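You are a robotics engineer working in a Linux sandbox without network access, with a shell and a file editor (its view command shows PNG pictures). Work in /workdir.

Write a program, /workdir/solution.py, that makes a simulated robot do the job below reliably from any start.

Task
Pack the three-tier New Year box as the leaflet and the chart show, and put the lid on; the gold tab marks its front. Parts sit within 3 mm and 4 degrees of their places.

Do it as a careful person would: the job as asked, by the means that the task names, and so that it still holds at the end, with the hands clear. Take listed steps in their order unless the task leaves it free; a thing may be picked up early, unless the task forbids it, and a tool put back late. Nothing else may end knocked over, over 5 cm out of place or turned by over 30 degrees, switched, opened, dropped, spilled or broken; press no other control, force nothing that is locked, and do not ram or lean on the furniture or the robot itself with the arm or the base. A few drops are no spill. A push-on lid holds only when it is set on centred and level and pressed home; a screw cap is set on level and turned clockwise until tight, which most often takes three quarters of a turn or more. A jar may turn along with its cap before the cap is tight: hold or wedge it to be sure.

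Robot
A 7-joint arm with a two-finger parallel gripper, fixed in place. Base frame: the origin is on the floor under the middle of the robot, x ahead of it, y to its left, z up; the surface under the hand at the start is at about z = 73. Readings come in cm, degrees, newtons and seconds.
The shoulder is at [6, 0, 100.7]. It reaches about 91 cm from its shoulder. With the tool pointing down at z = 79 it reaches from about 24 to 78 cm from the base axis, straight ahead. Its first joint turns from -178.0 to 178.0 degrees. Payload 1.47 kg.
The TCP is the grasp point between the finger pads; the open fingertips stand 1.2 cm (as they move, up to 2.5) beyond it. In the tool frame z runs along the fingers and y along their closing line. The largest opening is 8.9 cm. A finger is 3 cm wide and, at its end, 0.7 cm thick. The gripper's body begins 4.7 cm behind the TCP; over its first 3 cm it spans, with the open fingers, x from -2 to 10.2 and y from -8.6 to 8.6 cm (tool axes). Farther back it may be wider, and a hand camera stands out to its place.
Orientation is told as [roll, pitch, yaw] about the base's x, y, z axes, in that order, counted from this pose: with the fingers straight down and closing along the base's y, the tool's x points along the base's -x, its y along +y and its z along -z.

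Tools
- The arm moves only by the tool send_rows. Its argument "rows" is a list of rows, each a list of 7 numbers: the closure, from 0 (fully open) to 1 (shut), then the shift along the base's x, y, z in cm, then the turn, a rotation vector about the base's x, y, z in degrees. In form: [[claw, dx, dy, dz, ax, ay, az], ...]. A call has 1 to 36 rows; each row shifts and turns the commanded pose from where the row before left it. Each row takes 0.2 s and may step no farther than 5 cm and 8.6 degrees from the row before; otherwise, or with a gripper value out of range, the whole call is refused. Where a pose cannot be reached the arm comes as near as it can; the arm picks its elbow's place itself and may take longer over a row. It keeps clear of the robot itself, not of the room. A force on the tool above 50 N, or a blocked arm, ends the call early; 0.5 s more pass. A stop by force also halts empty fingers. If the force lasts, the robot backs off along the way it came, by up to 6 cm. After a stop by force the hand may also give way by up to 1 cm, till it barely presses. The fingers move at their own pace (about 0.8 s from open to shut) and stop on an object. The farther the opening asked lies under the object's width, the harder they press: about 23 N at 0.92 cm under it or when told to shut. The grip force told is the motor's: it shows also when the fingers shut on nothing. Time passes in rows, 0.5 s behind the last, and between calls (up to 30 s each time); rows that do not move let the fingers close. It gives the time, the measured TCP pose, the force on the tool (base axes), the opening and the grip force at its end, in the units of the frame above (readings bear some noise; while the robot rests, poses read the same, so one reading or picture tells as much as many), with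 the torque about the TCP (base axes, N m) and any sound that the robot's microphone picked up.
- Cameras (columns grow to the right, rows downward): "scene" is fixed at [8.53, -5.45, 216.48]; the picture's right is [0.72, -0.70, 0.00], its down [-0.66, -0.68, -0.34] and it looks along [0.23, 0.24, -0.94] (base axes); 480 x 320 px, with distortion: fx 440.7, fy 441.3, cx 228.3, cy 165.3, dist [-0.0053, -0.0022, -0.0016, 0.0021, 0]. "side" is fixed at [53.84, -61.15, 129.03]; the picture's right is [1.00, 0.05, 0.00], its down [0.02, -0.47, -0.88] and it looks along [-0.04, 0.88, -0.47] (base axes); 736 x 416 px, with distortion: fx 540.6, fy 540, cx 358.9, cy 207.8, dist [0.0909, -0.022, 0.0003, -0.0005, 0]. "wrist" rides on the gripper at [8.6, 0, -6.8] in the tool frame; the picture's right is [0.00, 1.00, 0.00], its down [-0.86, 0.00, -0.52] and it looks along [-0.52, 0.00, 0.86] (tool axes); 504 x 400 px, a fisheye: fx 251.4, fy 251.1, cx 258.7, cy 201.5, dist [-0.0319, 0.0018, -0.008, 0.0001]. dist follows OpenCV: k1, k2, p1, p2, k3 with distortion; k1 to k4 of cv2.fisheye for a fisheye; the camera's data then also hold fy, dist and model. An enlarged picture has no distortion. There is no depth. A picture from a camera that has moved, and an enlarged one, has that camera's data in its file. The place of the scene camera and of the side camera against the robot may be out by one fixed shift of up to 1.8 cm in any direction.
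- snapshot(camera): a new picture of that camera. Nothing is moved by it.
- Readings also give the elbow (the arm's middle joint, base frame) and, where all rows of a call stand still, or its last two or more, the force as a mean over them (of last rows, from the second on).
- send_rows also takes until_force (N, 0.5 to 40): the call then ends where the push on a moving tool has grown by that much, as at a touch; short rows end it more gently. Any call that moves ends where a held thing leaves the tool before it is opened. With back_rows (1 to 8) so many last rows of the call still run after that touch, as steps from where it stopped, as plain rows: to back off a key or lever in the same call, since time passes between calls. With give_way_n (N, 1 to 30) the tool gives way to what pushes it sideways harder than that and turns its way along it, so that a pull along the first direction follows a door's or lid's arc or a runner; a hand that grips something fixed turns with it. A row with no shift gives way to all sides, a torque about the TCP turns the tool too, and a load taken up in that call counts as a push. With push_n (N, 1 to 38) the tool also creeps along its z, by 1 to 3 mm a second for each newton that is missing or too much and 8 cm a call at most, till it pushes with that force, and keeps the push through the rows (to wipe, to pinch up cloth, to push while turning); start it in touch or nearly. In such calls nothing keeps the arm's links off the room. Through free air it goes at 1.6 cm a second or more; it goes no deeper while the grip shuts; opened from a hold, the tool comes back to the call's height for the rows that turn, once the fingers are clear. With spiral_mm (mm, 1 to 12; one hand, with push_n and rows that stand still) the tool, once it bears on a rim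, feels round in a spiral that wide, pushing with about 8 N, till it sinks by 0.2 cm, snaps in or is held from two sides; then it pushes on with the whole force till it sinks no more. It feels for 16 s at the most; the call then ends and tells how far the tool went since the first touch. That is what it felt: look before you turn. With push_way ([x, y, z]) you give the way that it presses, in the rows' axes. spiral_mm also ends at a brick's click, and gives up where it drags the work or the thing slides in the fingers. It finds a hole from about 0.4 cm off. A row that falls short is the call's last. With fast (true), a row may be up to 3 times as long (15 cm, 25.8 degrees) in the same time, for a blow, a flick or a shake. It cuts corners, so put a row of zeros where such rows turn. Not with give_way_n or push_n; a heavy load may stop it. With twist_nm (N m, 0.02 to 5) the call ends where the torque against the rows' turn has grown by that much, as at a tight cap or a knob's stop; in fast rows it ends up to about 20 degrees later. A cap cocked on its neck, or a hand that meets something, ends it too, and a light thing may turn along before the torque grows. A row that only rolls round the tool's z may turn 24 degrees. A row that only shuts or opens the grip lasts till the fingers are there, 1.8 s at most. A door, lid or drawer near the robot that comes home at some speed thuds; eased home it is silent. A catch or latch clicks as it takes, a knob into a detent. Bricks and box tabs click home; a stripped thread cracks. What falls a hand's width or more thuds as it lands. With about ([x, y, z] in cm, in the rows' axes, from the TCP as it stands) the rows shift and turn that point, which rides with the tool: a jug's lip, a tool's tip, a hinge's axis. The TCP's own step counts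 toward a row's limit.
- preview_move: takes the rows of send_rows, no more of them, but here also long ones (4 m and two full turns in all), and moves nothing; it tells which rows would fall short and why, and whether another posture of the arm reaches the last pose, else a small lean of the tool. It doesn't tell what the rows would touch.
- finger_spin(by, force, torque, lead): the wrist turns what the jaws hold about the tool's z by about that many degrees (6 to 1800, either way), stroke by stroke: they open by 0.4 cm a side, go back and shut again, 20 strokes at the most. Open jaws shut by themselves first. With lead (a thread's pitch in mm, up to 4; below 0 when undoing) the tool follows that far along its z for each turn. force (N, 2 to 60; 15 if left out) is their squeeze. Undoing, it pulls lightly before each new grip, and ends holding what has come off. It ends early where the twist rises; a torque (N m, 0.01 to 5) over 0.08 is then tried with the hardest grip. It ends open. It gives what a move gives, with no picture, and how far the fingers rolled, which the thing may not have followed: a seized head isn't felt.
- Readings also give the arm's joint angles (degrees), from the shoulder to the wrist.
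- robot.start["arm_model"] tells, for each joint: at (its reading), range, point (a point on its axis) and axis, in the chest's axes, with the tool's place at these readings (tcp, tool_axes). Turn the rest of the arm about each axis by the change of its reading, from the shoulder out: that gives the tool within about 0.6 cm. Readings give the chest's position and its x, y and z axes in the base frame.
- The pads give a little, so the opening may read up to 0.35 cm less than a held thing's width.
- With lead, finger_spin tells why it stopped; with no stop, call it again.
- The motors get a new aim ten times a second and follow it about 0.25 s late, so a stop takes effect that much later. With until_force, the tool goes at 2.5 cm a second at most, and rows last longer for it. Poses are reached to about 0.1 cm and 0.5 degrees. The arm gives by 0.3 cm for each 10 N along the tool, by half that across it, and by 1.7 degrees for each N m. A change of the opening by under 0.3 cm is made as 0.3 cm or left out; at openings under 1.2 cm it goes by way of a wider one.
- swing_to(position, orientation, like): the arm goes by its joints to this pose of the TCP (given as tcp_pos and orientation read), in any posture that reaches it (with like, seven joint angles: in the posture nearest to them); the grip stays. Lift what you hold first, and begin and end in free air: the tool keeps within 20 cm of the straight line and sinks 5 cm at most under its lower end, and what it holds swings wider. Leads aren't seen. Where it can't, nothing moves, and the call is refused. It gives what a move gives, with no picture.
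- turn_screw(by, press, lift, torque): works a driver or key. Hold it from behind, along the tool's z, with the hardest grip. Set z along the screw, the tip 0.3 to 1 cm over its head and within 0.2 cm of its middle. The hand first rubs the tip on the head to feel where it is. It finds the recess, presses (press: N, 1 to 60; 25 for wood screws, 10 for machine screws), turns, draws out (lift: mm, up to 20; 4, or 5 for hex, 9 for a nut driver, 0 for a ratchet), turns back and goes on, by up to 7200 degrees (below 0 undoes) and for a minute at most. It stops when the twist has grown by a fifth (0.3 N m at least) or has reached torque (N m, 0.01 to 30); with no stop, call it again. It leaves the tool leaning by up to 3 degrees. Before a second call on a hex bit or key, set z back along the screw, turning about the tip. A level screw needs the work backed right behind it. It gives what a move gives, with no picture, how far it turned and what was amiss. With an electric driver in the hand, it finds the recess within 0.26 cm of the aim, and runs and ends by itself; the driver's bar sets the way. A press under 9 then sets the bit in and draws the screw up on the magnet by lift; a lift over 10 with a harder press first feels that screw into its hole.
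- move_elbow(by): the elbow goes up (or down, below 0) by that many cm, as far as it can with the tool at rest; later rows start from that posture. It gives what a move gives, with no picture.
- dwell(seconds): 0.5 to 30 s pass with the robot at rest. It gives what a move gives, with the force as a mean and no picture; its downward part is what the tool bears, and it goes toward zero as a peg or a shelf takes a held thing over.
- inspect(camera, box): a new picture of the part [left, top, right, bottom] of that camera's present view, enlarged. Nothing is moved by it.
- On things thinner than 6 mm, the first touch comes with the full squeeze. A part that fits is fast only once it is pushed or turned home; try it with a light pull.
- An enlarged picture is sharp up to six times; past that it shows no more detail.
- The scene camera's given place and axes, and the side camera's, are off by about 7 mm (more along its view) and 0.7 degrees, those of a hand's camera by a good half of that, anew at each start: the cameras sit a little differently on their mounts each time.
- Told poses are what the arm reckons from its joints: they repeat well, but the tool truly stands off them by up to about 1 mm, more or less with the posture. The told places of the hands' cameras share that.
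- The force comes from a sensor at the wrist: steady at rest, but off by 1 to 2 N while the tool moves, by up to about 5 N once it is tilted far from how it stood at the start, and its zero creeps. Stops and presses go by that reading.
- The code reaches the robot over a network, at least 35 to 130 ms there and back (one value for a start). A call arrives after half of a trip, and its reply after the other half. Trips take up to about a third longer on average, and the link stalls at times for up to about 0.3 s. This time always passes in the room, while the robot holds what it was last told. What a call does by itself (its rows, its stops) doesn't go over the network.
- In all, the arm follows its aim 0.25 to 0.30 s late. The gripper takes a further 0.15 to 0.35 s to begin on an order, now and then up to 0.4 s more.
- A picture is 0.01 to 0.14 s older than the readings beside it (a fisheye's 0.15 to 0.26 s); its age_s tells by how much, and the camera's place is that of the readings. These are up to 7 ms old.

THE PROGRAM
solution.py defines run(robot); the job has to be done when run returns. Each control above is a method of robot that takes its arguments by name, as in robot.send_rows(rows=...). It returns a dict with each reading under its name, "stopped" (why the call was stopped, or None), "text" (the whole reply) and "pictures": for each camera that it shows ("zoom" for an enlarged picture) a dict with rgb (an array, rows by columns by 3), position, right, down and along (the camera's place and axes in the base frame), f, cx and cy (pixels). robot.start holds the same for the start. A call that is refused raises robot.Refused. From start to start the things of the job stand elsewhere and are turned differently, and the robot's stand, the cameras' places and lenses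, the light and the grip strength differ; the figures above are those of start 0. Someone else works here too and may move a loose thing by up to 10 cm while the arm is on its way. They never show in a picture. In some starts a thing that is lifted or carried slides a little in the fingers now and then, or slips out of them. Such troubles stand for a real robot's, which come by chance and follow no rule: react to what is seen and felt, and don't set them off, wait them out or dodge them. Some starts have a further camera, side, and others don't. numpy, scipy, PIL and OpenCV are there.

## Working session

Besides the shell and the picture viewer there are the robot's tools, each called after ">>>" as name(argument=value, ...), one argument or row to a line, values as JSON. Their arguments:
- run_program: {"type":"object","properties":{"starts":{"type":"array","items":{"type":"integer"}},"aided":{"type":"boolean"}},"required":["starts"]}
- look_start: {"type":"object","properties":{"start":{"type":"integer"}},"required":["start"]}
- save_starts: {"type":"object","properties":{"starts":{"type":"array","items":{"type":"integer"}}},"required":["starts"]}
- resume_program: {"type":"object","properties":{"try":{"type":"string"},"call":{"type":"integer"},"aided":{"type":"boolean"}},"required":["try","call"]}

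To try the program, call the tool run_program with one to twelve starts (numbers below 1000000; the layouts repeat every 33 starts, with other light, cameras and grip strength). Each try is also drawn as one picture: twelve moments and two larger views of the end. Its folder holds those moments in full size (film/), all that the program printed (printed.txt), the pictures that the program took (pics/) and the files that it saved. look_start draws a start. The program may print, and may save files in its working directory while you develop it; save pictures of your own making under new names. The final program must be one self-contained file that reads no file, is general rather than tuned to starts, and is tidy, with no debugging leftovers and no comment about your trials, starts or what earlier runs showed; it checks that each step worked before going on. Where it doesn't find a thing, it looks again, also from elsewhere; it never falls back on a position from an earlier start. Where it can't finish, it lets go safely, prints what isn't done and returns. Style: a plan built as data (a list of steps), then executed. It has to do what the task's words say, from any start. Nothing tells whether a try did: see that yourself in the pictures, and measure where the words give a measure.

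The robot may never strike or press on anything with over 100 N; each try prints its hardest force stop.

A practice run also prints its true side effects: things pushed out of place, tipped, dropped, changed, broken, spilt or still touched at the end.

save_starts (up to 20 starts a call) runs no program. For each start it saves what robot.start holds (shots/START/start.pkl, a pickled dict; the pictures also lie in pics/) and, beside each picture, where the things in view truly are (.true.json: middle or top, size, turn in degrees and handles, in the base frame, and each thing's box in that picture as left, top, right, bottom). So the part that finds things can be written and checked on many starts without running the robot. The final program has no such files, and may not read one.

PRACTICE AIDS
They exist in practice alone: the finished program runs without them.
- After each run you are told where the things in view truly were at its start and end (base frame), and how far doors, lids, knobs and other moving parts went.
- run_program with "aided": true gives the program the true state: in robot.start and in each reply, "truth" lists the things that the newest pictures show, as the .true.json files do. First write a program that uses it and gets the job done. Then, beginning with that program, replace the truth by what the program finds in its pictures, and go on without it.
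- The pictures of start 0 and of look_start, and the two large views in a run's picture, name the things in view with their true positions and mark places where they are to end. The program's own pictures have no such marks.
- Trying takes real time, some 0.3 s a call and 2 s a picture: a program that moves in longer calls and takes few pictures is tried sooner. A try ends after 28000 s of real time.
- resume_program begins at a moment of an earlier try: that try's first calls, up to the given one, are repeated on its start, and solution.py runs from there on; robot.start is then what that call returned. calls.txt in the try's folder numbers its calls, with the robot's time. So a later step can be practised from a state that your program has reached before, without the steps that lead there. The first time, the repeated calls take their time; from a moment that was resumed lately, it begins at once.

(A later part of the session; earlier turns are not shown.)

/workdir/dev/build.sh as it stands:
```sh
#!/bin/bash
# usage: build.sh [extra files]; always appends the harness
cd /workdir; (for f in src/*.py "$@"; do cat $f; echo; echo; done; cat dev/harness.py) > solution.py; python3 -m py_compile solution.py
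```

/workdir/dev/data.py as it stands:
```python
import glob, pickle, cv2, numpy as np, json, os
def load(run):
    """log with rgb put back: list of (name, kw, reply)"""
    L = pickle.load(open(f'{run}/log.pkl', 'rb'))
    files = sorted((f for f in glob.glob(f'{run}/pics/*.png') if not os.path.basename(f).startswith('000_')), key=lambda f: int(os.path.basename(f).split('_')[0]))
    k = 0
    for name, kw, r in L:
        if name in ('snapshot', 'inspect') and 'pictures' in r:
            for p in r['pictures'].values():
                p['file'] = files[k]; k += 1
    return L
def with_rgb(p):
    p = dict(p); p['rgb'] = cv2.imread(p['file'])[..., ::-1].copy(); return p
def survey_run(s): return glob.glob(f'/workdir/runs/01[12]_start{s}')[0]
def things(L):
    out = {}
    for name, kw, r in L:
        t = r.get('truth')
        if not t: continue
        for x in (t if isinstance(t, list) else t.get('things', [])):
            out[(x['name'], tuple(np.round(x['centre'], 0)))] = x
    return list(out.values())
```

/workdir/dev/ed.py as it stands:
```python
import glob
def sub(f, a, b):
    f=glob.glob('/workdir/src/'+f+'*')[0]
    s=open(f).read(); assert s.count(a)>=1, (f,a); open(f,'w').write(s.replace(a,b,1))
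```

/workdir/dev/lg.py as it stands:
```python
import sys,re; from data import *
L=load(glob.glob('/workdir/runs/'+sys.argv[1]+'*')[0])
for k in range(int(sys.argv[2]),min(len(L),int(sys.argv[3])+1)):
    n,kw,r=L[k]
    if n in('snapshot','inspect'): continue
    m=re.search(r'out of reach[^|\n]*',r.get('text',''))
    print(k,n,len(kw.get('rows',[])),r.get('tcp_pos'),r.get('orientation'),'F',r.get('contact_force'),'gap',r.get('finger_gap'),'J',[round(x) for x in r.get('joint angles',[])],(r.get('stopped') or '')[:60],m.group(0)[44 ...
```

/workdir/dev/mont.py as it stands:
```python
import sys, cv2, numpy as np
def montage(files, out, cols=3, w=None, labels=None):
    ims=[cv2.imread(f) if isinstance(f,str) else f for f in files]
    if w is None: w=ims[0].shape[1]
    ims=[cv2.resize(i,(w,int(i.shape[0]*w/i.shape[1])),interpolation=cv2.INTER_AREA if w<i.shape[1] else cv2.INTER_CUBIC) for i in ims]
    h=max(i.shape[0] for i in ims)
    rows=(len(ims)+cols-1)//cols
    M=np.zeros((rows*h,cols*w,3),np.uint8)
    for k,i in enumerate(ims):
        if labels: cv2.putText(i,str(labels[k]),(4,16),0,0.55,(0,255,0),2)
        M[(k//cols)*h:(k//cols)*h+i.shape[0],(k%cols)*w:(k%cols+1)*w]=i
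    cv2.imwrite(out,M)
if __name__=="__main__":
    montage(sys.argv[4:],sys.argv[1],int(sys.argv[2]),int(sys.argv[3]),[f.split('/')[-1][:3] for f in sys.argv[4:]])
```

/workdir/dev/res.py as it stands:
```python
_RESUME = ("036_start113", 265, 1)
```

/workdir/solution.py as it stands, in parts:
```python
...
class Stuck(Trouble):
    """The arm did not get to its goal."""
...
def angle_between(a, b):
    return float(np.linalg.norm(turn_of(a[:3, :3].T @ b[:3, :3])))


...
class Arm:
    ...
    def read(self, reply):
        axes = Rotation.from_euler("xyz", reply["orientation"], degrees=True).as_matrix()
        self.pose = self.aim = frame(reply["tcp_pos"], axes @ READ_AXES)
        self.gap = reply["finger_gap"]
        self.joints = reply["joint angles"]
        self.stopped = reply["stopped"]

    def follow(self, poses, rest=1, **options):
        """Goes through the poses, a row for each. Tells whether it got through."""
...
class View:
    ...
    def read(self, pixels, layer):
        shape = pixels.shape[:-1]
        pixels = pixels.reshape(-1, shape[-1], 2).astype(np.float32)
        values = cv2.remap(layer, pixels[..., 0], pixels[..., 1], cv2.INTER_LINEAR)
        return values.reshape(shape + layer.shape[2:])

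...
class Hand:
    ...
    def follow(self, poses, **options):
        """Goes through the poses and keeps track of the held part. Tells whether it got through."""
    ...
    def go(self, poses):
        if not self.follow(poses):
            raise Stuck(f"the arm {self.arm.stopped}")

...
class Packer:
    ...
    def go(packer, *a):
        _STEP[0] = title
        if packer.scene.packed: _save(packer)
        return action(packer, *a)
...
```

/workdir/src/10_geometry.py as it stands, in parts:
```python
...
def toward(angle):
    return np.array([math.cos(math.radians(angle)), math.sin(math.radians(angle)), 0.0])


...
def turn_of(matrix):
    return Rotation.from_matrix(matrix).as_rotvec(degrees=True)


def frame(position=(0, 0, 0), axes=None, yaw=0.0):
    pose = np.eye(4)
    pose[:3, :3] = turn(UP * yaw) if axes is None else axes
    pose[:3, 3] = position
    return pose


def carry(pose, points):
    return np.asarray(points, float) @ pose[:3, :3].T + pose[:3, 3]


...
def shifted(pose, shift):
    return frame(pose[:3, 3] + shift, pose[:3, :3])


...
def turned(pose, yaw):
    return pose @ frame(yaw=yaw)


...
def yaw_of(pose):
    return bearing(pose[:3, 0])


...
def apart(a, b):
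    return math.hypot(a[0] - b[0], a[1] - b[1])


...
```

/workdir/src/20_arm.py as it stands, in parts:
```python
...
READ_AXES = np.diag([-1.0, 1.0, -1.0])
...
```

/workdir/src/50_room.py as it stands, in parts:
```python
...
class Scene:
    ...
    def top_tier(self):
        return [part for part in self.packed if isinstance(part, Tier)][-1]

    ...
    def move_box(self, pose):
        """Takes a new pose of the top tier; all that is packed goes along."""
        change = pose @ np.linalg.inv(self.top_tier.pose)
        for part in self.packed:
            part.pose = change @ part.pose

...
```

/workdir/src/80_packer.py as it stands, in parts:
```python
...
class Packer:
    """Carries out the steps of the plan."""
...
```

```bash
cd /workdir; cat > dev/t76.py <<'E'
from off import *
np.set_printoptions(precision=2,suppress=True,linewidth=220,sign='+',floatmode='fixed')
for pat in sys.argv[1:]:
  S={0:[],1:[],2:[]}
  for run in sorted(glob.glob(f'/workdir/runs/{pat}*')):
    L=load(run); T=[r['truth'] for n,kw,r in L if r.get('truth')]
    if not T: continue
    T=T[-1]; lid=[x for x in T if 'lid' in x['name']]
    if not lid or lid[0]['centre'][2]<91: continue
    b=[x for x in T if 'footed' in x['name']][0]; c0=np.array(b['centre'])+toward(b['yaw']+90)*0.4
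    ts=sorted([x for x in T if 'lacquer tier' in x['name']],key=lambda x:x['centre'][2])+lid
    hands=[]
    for k,(n,kw,r) in enumerate(L):
        if 'tcp_pos' in r: hand=frame(r['tcp_pos'],Rotation.from_euler('xyz',r['orientation'],degrees=True).as_matrix()@READ_AXES)
        es=[e for e in r.get('dbg',[]) if e[0]=='see_held' and e[1] in('Tier','Lid')]
        if es: hands=[h for h in hands if h[0]!=es[0][2]]+[(es[0][2],hand,es[0])]
    out=[];prev=c0
    for i,(t,(nm,h,e)) in enumerate(zip(ts,hands)):
        d=np.array(t['centre'])-prev; d[2]=0; prev=np.array(t['centre']); R=h[:3,:3]
        side=np.sign(carry(np.linalg.inv(h),e[3][:3,3])[1]) if i<2 else 1
        dd=(d@R)[:2]*[1,side]; S[i].append(dd); tt=turn_of(e[4][:3,:3]@e[3][:3,:3].T)@R
        out.append(f'{dd} tilt {tt[:2]*[side,1]} tot {apart(t["centre"],c0):.2f}')
    print(run[-12:],' | '.join(out))
  for i in S: print(pat,i,'mean',np.mean(S[i],0),'sd',np.std(S[i],0))
E
cd dev; python3 t76.py 034 036 041
```

```text
034_start100 [-0.00 -0.03] tilt [+0.77 -0.17] tot 0.03 | [-0.11 +0.09] tilt [+1.09 -0.19] tot 0.16 | [+0.00 +0.00] tilt [+0.03 +0.07] tot 0.16
034_start101 [-0.05 +0.07] tilt [+0.95 -0.07] tot 0.08 | [-0.00 +0.14] tilt [+0.76 -0.07] tot 0.22 | [+0.07 +0.07] tilt [+0.20 +0.23] tot 0.14
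034_start102 [-0.00 -0.03] tilt [+0.98 +0.15] tot 0.03 | [-0.01 -0.10] tilt [+0.98 +0.02] tot 0.13 | [+0.10 -0.01] tilt [-1.95 -1.16] tot 0.17
034_start103 [+0.00 +0.09] tilt [+0.81 -0.17] tot 0.09 | [+0.00 +0.10] tilt [+0.86 -0.01] tot 0.19 | [+0.10 +0.00] tilt [+0.19 -0.17] tot 0.21
034_start104 [-0.00 -0.04] tilt [+0.38 -0.16] tot 0.04 | [-0.11 +0.09] tilt [+1.13 -0.04] tot 0.17 | [+0.00 +0.00] tilt [+0.18 +0.29] tot 0.17
034_start107 [+0.10 -0.04] tilt [+0.57 -0.11] tot 0.11 | [-0.07 -0.08] tilt [+0.51 -0.13] tot 0.12 | [+0.07 -0.08] tilt [+0.21 +0.02] tot 0.11
034_start108 [+0.06 -0.01] tilt [+1.00 -0.06] tot 0.07 | [+0.01 +0.10] tilt [+0.89 +0.01] tot 0.12 | [+0.10 +0.01] tilt [+0.10 +0.05] tot 0.19
/034_start99 [+0.04 +0.03] tilt [+0.53 -0.22] tot 0.05 | [+0.00 -0.00] tilt [+0.74 -0.05] tot 0.05 | [+0.00 +0.00] tilt [+0.01 -0.24] tot 0.05
034 0 mean [+0.02 +0.01] sd [+0.04 +0.05]
034 1 mean [-0.04 +0.04] sd [+0.05 +0.08]
034 2 mean [+0.05 -0.00] sd [+0.04 +0.04]
036_start109 [-0.05 +0.06] tilt [+0.90 -0.32] tot 0.08 | [+0.07 -0.07] tilt [+0.81 +0.10] tot 0.14 | [+0.00 +0.00] tilt [+0.05 +0.13] tot 0.14
036_start110 [+0.05 -0.10] tilt [+0.31 -0.21] tot 0.11 | [+0.14 -0.14] tilt [+0.26 -1.92] tot 0.20 | [+0.00 +0.00] tilt [-0.09 -0.02] tot 0.20
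036_start111 [-0.00 +0.05] tilt [+0.21 -0.08] tot 0.05 | [-0.10 -0.01] tilt [+0.30 +0.14] tot 0.11 | [+0.08 -0.11] tilt [+0.22 +0.07] tot 0.15
036_start112 [-0.04 +0.05] tilt [+1.23 -0.30] tot 0.07 | [-0.01 +0.14] tilt [+1.69 -0.27] tot 0.10 | [+0.00 +0.00] tilt [+0.02 +0.18] tot 0.10
036_start113 [-0.00 +0.11] tilt [+2.06 -0.31] tot 0.11 | [-0.10 -0.10] tilt [+1.53 -0.19] tot 0.24 | [+0.00 -0.10] tilt [+0.14 -0.30] tot 0.15
036_start114 [-0.01 +0.12] tilt [+0.55 -0.10] tot 0.12 | [-0.11 -0.09] tilt [+1.05 +0.10] tot 0.24 | [+0.00 +0.00] tilt [-0.36 +0.25] tot 0.24
036_start115 [+0.13 +0.03] tilt [+0.82 -0.10] tot 0.14 | [+0.07 +0.07] tilt [+1.45 -0.19] tot 0.21 | [-0.06 +0.07] tilt [+0.15 +0.37] tot 0.18
036_start116 [+0.00 +0.09] tilt [+0.22 -0.21] tot 0.09 | [-0.10 +0.10] tilt [+0.41 +0.02] tot 0.22 | [+0.09 +0.00] tilt [+0.11 +0.07] tot 0.19
036_start118 [+0.09 -0.00] tilt [+0.42 +0.06] tot 0.09 | [+0.10 +0.10] tilt [+0.75 -0.12] tot 0.21 | [-0.00 +0.10] tilt [+0.21 +0.06] tot 0.19
036_start119 [-0.00 +0.11] tilt [+0.72 -1.77] tot 0.11 | [+0.00 +0.00] tilt [+0.64 -1.67] tot 0.11 | [+0.10 +0.10] tilt [-0.05 +0.18] tot 0.24
036 0 mean [+0.02 +0.05] sd [+0.05 +0.06]
036 1 mean [-0.00 -0.00] sd [+0.09 +0.09]
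036 2 mean [+0.02 +0.01] sd [+0.05 +0.07]
041_start120 [+0.00 -0.09] tilt [+0.22 +0.50] tot 0.09 | [-0.10 -0.00] tilt [+0.16 +0.40] tot 0.14 | [+0.00 +0.00] tilt [+0.96 -0.23] tot 0.14
041_start121 [+0.09 -0.08] tilt [+0.33 +1.10] tot 0.12 | [-0.07 +0.07] tilt [+0.72 -0.24] tot 0.15 | [+0.00 +0.14] tilt [-0.06 +0.51] tot 0.03
041_start132 [+0.04 -0.03] tilt [+0.33 +1.24] tot 0.05 | [+0.06 +0.08] tilt [+0.42 -0.09] tot 0.15 | [+0.06 -0.08] tilt [-0.30 +0.02] tot 0.25
041_start133 [-0.00 -0.03] tilt [-0.03 +1.00] tot 0.03 | [-0.11 -0.09] tilt [-0.20 +0.55] tot 0.16 | [+0.11 -0.09] tilt [+0.12 +0.10] tot 0.03
041_start134 [-0.05 -0.07] tilt [+0.30 +0.63] tot 0.08 | [-0.07 -0.07] tilt [+0.27 +0.61] tot 0.18 | [+0.07 +0.07] tilt [+0.19 -0.14] tot 0.08
041_start135 [-0.00 +0.03] tilt [-0.04 +0.18] tot 0.03 | [+0.09 -0.11] tilt [+1.08 +0.59] tot 0.16 | [-0.01 -0.10] tilt [-2.62 -1.23] tot 0.25
041_start136 [+0.00 -0.09] tilt [+0.52 +0.09] tot 0.09 | [+0.00 -0.00] tilt [+0.01 +1.08] tot 0.09 | [+0.00 -0.10] tilt [+0.18 +0.10] tot 0.19
041_start137 [-0.00 +0.04] tilt [+0.37 +0.12] tot 0.04 | [-0.01 -0.10] tilt [+0.47 +0.19] tot 0.14 | [-0.10 -0.01] tilt [+0.14 +0.18] tot 0.17
041 0 mean [+0.01 -0.04] sd [+0.04 +0.05]
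041 1 mean [-0.03 -0.03] sd [+0.07 +0.07]
041 2 mean [+0.02 -0.02] sd [+0.06 +0.08]
```

```bash
cd /workdir; cat > dev/corrupt.py <<'E'
_crng = np.random.default_rng(1)
_ins0 = Packer.insert
def _ins(self, part, place):
    t = self.scene.top_tier; d = toward(_crng.uniform(0, 360)) * _crng.uniform(1.0, 10); y = _crng.uniform(-25, 25)
    print("INJECT box shift", d, y); self.scene.move_box(turned(shifted(t.pose, d), y))
    return _ins0(self, part, place)
Packer.insert = _ins
_sb0 = Packer.seek_box
def _sb(self):
    _sb0(self); print("SEEK", self.scene.top_tier.position, yaw_of(self.scene.top_tier.pose))
Packer.seek_box = _sb
E
grep STATE runs/041_start133/printed.txt | tail -12 | head -3; K=$(grep "STATE step middle tier: salmon" runs/041_start133/printed.txt | head -1 | sed 's/.*\[\([0-9]*\)\].*/\1/'); echo $K; echo "_RESUME = ('041_start133', $K, 12)" > dev/res.py; dev/build.sh dev/debug.py dev/corrupt.py dev/res.py dev/state.py
```

```text
   [308] STATE step middle tier: chestnuts
   [326] STATE step middle tier: green beans
   [345] STATE step middle tier: salmon roe
345
```

>>> resume_program(
  try="041_start133",
  call=345,
  aided=true,
)

```text
start 133: the program ran to its end; ended at 862 s after 87 calls; force stops 12, the hardest at 65 N; side effects: none; picture: runs/042_start133/film.png
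truly, at the start (base frame, cm): footed bottom tier middle [51.4, 0.7, 76.5], turned -86.0 degrees; lacquer tier middle [41.7, 20.9, 75.9], turned -80.0 degrees; lacquer tier middle [63.7, 23.5, 75.9], turned 167.0 degrees; lacquer lid middle [62.1, 49.1, 74.6], turned 116.0 degrees; long divider middle [48.9, 41.6, 75.6], turned -90.0 degrees; long divider middle [45.9, 41.6, 75.6], turned -90.0 degrees; long divider middle [42.9, 41.6, 75.6], turned -90.0 degrees; long divider middle [39.9, 41.6, 75.6], turned -90.0 degrees; long divider middle [36.9, 41.5, 75.6], turned -90.0 degrees; short divider middle [33.9, 41.7, 75.6], turned -90.0 degrees; taro cup middle [36.4, -36.7, 74.8], turned 2.0 degrees; carrot cup middle [73.3, -23.3, 74.8], turned 3.0 degrees; lotus root cup middle [52.1, -15.6, 75.8], turned 16.0 degrees; kelp roll cup middle [60.4, -43.8, 75.8], turned 40.0 degrees; black bean cup middle [34.1, -17.4, 74.8], turned 35.0 degrees; chestnut cup middle [36.5, -1.6, 74.8], turned 79.0 degrees
truly, at the end (base frame, cm): footed bottom tier middle [53.5, -2.3, 76.5], turned -107.0 degrees; lacquer tier middle [54.8, -32.9, 76.9], turned -70.0 degrees; lacquer tier middle [54.9, -32.9, 82.1], turned -160.0 degrees; lacquer lid middle [62.1, 49.1, 74.6], turned 116.0 degrees; long divider middle [54.0, -2.4, 76.9], turned 73.0 degrees; long divider middle [57.7, -19.5, 74.2], turned -171.0 degrees; long divider middle [54.8, -32.9, 76.7], turned 110.0 degrees; long divider middle [54.0, -2.4, 76.9], turned 163.0 degrees; long divider middle [54.8, -32.9, 76.7], turned -160.0 degrees; short divider middle [33.9, 41.7, 75.6], turned -89.0 degrees; taro cup middle [58.6, 0.2, 76.9], turned 87.0 degrees; carrot cup middle [56.5, -7.2, 76.9], turned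 1.0 degrees; lotus root cup middle [51.5, 2.3, 76.9], turned 59.0 degrees; kelp roll cup middle [49.3, -5.0, 76.9], turned 23.0 degrees; black bean cup middle [58.2, -29.0, 76.7], turned 123.0 degrees; chestnut cup middle [60.5, -36.1, 76.7], turned -178.0 degrees
```

```bash
cd /workdir; grep -v '^$' runs/042_start133/printed.txt | grep 'INJECT\|SEEK\|see_box\|^[a-z]\|^S' | cut -c1-130 | head -80
```

```text
done: load
INJECT box shift [-9.53 -0.71  0.  ] -17.792019364018312
SEEK [51.87  0.81 85.2 ] -85.88740977267844
salmon roe: off [ 0.17 -0.07  0.01] turn [-0.  -0.  -0.5] 
done: middle tier: salmon roe
black bean: off [-0.02  0.01 -0.  ] turn [-0.  -0.   0.5] 
chestnut: off [ 0.08 -0.17 -0.03] turn [-0.  0. -0.] 
green bean: off [ 0.02  0.07 -0.  ] turn [0. 0. 0.] 
salmon roe: off [ 0.17 -0.07 -0.01] turn [-0.  -0.  -0.6] 
done: middle tier: check
INJECT box shift [ 3.61 -1.21  0.  ] -3.833677551371217
SEEK [51.97  0.77 85.2 ] -85.80421811219048
top tier: off [0.05 0.03 0.06] turn [-0.1 -0.1 -0.2] 
done: top tier on
INJECT box shift [ 2.2  -4.14  0.  ] 2.479684383652973
third lower divider: the arm fell short of its goal
third lower divider: the arm stopped in row 16: the force on the tool passed its limit at 61 N (the readings are from after the st
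third lower divider: the arm stopped in row 4: the force on the tool passed its limit at 65 N (the readings are from after the sto
third lower divider: the arm stopped in row 5: the force on the tool passed its limit at 63 N (the readings are from after the sto
third lower divider: the arm stopped in row 5: the force on the tool passed its limit at 56 N (the readings are from after the sto
third lower divider: the arm stopped in row 5: the force on the tool passed its limit at 56 N (the readings are from after the sto
third lower divider: the arm stopped in row 5: the force on the tool passed its limit at 57 N (the readings are from after the sto
third lower divider: the arm stopped in row 5: the force on the tool passed its limit at 56 N (the readings are from after the sto
third lower divider: the arm stopped in row 5: the force on the tool passed its limit at 55 N (the readings are from after the sto
third lower divider: the arm stopped in row 5: the force on the tool passed its limit at 54 N (the readings are from after the sto
third lower divider: the arm stopped in row 5: the force on the tool passed its limit at 54 N (the readings are from after the sto
third lower divider: the arm stopped in row 5: the force on the tool passed its limit at 53 N (the readings are from after the sto
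Stopped: the arm stopped in row 5: the force on the tool passed its limit at 53 N (the readings are from after the stop); the comm
real time 295 s, cpu 28 s, 88 calls
```

```bash
cd /workdir; python3 dev/lg.py 042_start133 66 88 | cut -c1-135; grep -v '^$' runs/042_start133/printed.txt | grep NEXT | cut -c1-200 | head -3
```

```text
67 send_rows 22 [45.88, 40.25, 83.35] [0.2, -0.2, -89.2] F [0.1, -0.2, 0.1] gap 1.6 J [29, 28, 19, 103, -12, 50, -38]   
69 send_rows 16 [45.96, 40.16, 78.46] [0.2, -0.2, -89.2] F [-0.2, -0.2, 0.3] gap 1.6 J [30, 33, 18, 105, -14, 44, -36]   
70 send_rows 1 [45.96, 40.15, 78.45] [0.2, -0.2, -89.2] F [-0.2, -0.2, 0.4] gap 0.4 J [30, 33, 18, 105, -14, 44, -36]   
71 send_rows 7 [45.98, 40.2, 82.9] [0.2, -0.2, -89.2] F [0.2, -0.3, 0.1] gap 0.4 J [28, 29, 19, 103, -12, 50, -37]   
72 send_rows 25 [54.11, -1.44, 97.02] [-0.5, -0.6, 96.6] F [1.1, 5.1, 8.2] gap 0.4 J [9, 2, -11, 114, 1, 63, 81]   
73 send_rows 18 [53.0, -21.26, 87.44] [1.7, 0.5, -163.7] F [-2.4, 1.5, 5.2] gap 0.4 J [-8, 14, -16, 116, 4, 49, -43] stopped in row 16:
74 send_rows 5 [53.45, -22.45, 86.93] [2.6, 0.7, -158.0] F [-0.2, -0.5, -0.4] gap 0.4 J [-10, 16, -16, 115, 4, 47, -50] stopped in row 
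75 send_rows 5 [53.43, -22.59, 86.64] [2.1, 1.8, -150.4] F [-3.5, 1.5, 4.8] gap 0.44 J [-12, 16, -14, 116, 6, 46, -59] stopped in row 5
76 send_rows 5 [53.59, -22.83, 86.62] [2.6, 1.7, -150.2] F [-3.8, 2.0, 5.3] gap 0.4 J [-12, 16, -14, 115, 5, 46, -59] stopped in row 5:
77 send_rows 5 [53.55, -22.89, 86.6] [2.7, 1.9, -150.2] F [-4.6, 2.3, 6.5] gap 0.4 J [-13, 16, -14, 116, 5, 46, -59] stopped in row 5: 
78 send_rows 5 [53.59, -22.97, 86.61] [2.3, 2.0, -150.0] F [-3.9, 2.5, 6.3] gap 0.4 J [-13, 16, -14, 115, 6, 46, -60] stopped in row 5:
79 send_rows 5 [53.58, -23.02, 86.6] [2.7, 2.0, -149.8] F [-3.6, 2.2, 6.2] gap 0.4 J [-13, 16, -13, 116, 5, 46, -60] stopped in row 5: 
80 send_rows 5 [53.6, -23.08, 86.61] [3.0, 1.9, -150.0] F [-3.7, 2.4, 6.3] gap 0.4 J [-13, 16, -13, 116, 5, 45, -59] stopped in row 5: 
81 send_rows 5 [53.59, -23.13, 86.6] [3.2, 2.0, -149.8] F [-3.4, 2.2, 6.0] gap 0.4 J [-13, 16, -13, 116, 5, 45, -59] stopped in row 5: 
82 send_rows 5 [53.62, -23.17, 86.59] [3.2, 1.9, -149.9] F [-3.7, 2.3, 6.6] gap 0.4 J [-14, 16, -13, 116, 5, 45, -59] stopped in row 5:
83 send_rows 5 [53.65, -23.21, 86.58] [3.5, 1.9, -150.0] F [-4.2, 2.6, 7.2] gap 0.4 J [-14, 16, -13, 116, 4, 45, -59] stopped in row 5:
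84 send_rows 5 [53.64, -23.26, 86.58] [3.3, 1.8, -149.7] F [-3.8, 2.0, 6.8] gap 0.4 J [-14, 16, -13, 115, 4, 45, -59] stopped in row 5:
85 send_rows 32 [53.67, -23.27, 86.59] [3.3, 1.8, -149.8] F [-0.8, 0.6, 4.0] gap 0.4 J [-14, 16, -13, 115, 4, 45, -59] stopped in row 3
86 send_rows 1 [53.73, -23.2, 86.61] [3.3, 1.8, -149.7] F [-1.0, 1.6, 4.5] gap 1.36 J [-14, 16, -13, 115, 4, 45, -59]   
87 send_rows 9 [53.79, -23.3, 94.14] [3.3, 1.8, -149.8] F [0.1, 0.1, 0.1] gap 1.4 J [-14, 11, -13, 110, 2, 56, -58]   
   [72] NEXT third lower divider of 1 ways: width 0.4 open 1.5 pick [54.1  -1.37 97.04] up [-0.01 -0.01 -1.  ] -> place [ 51.95 -23.25  77.6 ] up [ 0.  0. -1.] part up [0. 0. 1.]
   [73] NEXT third lower divider of 1 ways: width 0.4 open 1.5 pick [ 52.93 -21.28  87.46] up [ 0.01  0.03 -1.  ] -> place [ 51.95 -23.25  77.6 ] up [ 0.  0. -1.] part up [0. 0. 1.]
   [74] NEXT third lower divider of 1 ways: width 0.4 open 1.5 pick [ 53.39 -22.48  86.95] up [ 0.02  0.04 -1.  ] -> place [ 51.95 -23.25  77.6 ] up [ 0.  0. -1.] part up [0. 0. 1.]
```

```bash
cd /workdir/dev; cat > e92.py <<'E'
from ed import sub
sub('60_hand','''    def go(self, poses):
        if not self.follow(poses):
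            raise Stuck(f"the arm {self.arm.stopped}")
''','''    def go(self, poses):
        """Like follow, where nothing should be in the way. If something is, a load goes higher and elsewhere next time."""
        if not self.follow(poses):
            if self.held:
                self.headroom += 2.0
                self.scene.blocked.append(poses[-1])
            raise Stuck("the arm did not get to its goal")
''')
sub('20_arm','''        miss = np.linalg.inv(last) @ self.pose
        if "push_n" in options:
            return True
        if np.linalg.norm(miss[:3, 3]) > 0.6 or angle_between(last, self.pose) > 4:
            self.stopped = "fell short of its goal"
            return False
''','''        if "push_n" in options:
            return True
        miss = np.linalg.inv(last) @ self.pose
        if np.linalg.norm(miss[:3, 3]) > 0.6 or angle_between(last, self.pose) > 4:
            return False
''')
E
python3 e92.py; cd ..; cat > dev/final.sh <<'E'
#!/bin/bash
# the clean build
cd /workdir; python3 - <<'P'
import glob
open('solution.py','w').write('\n\n'.join(open(f).read().strip('\n')+'\n' for f in sorted(glob.glob('src/*.py'))))
P
python3 -m py_compile solution.py; wc -l solution.py
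E
chmod +x dev/final.sh; dev/final.sh; grep -n "truth\|_REC\|open(" solution.py | head
```

```text
2270 solution.py
```

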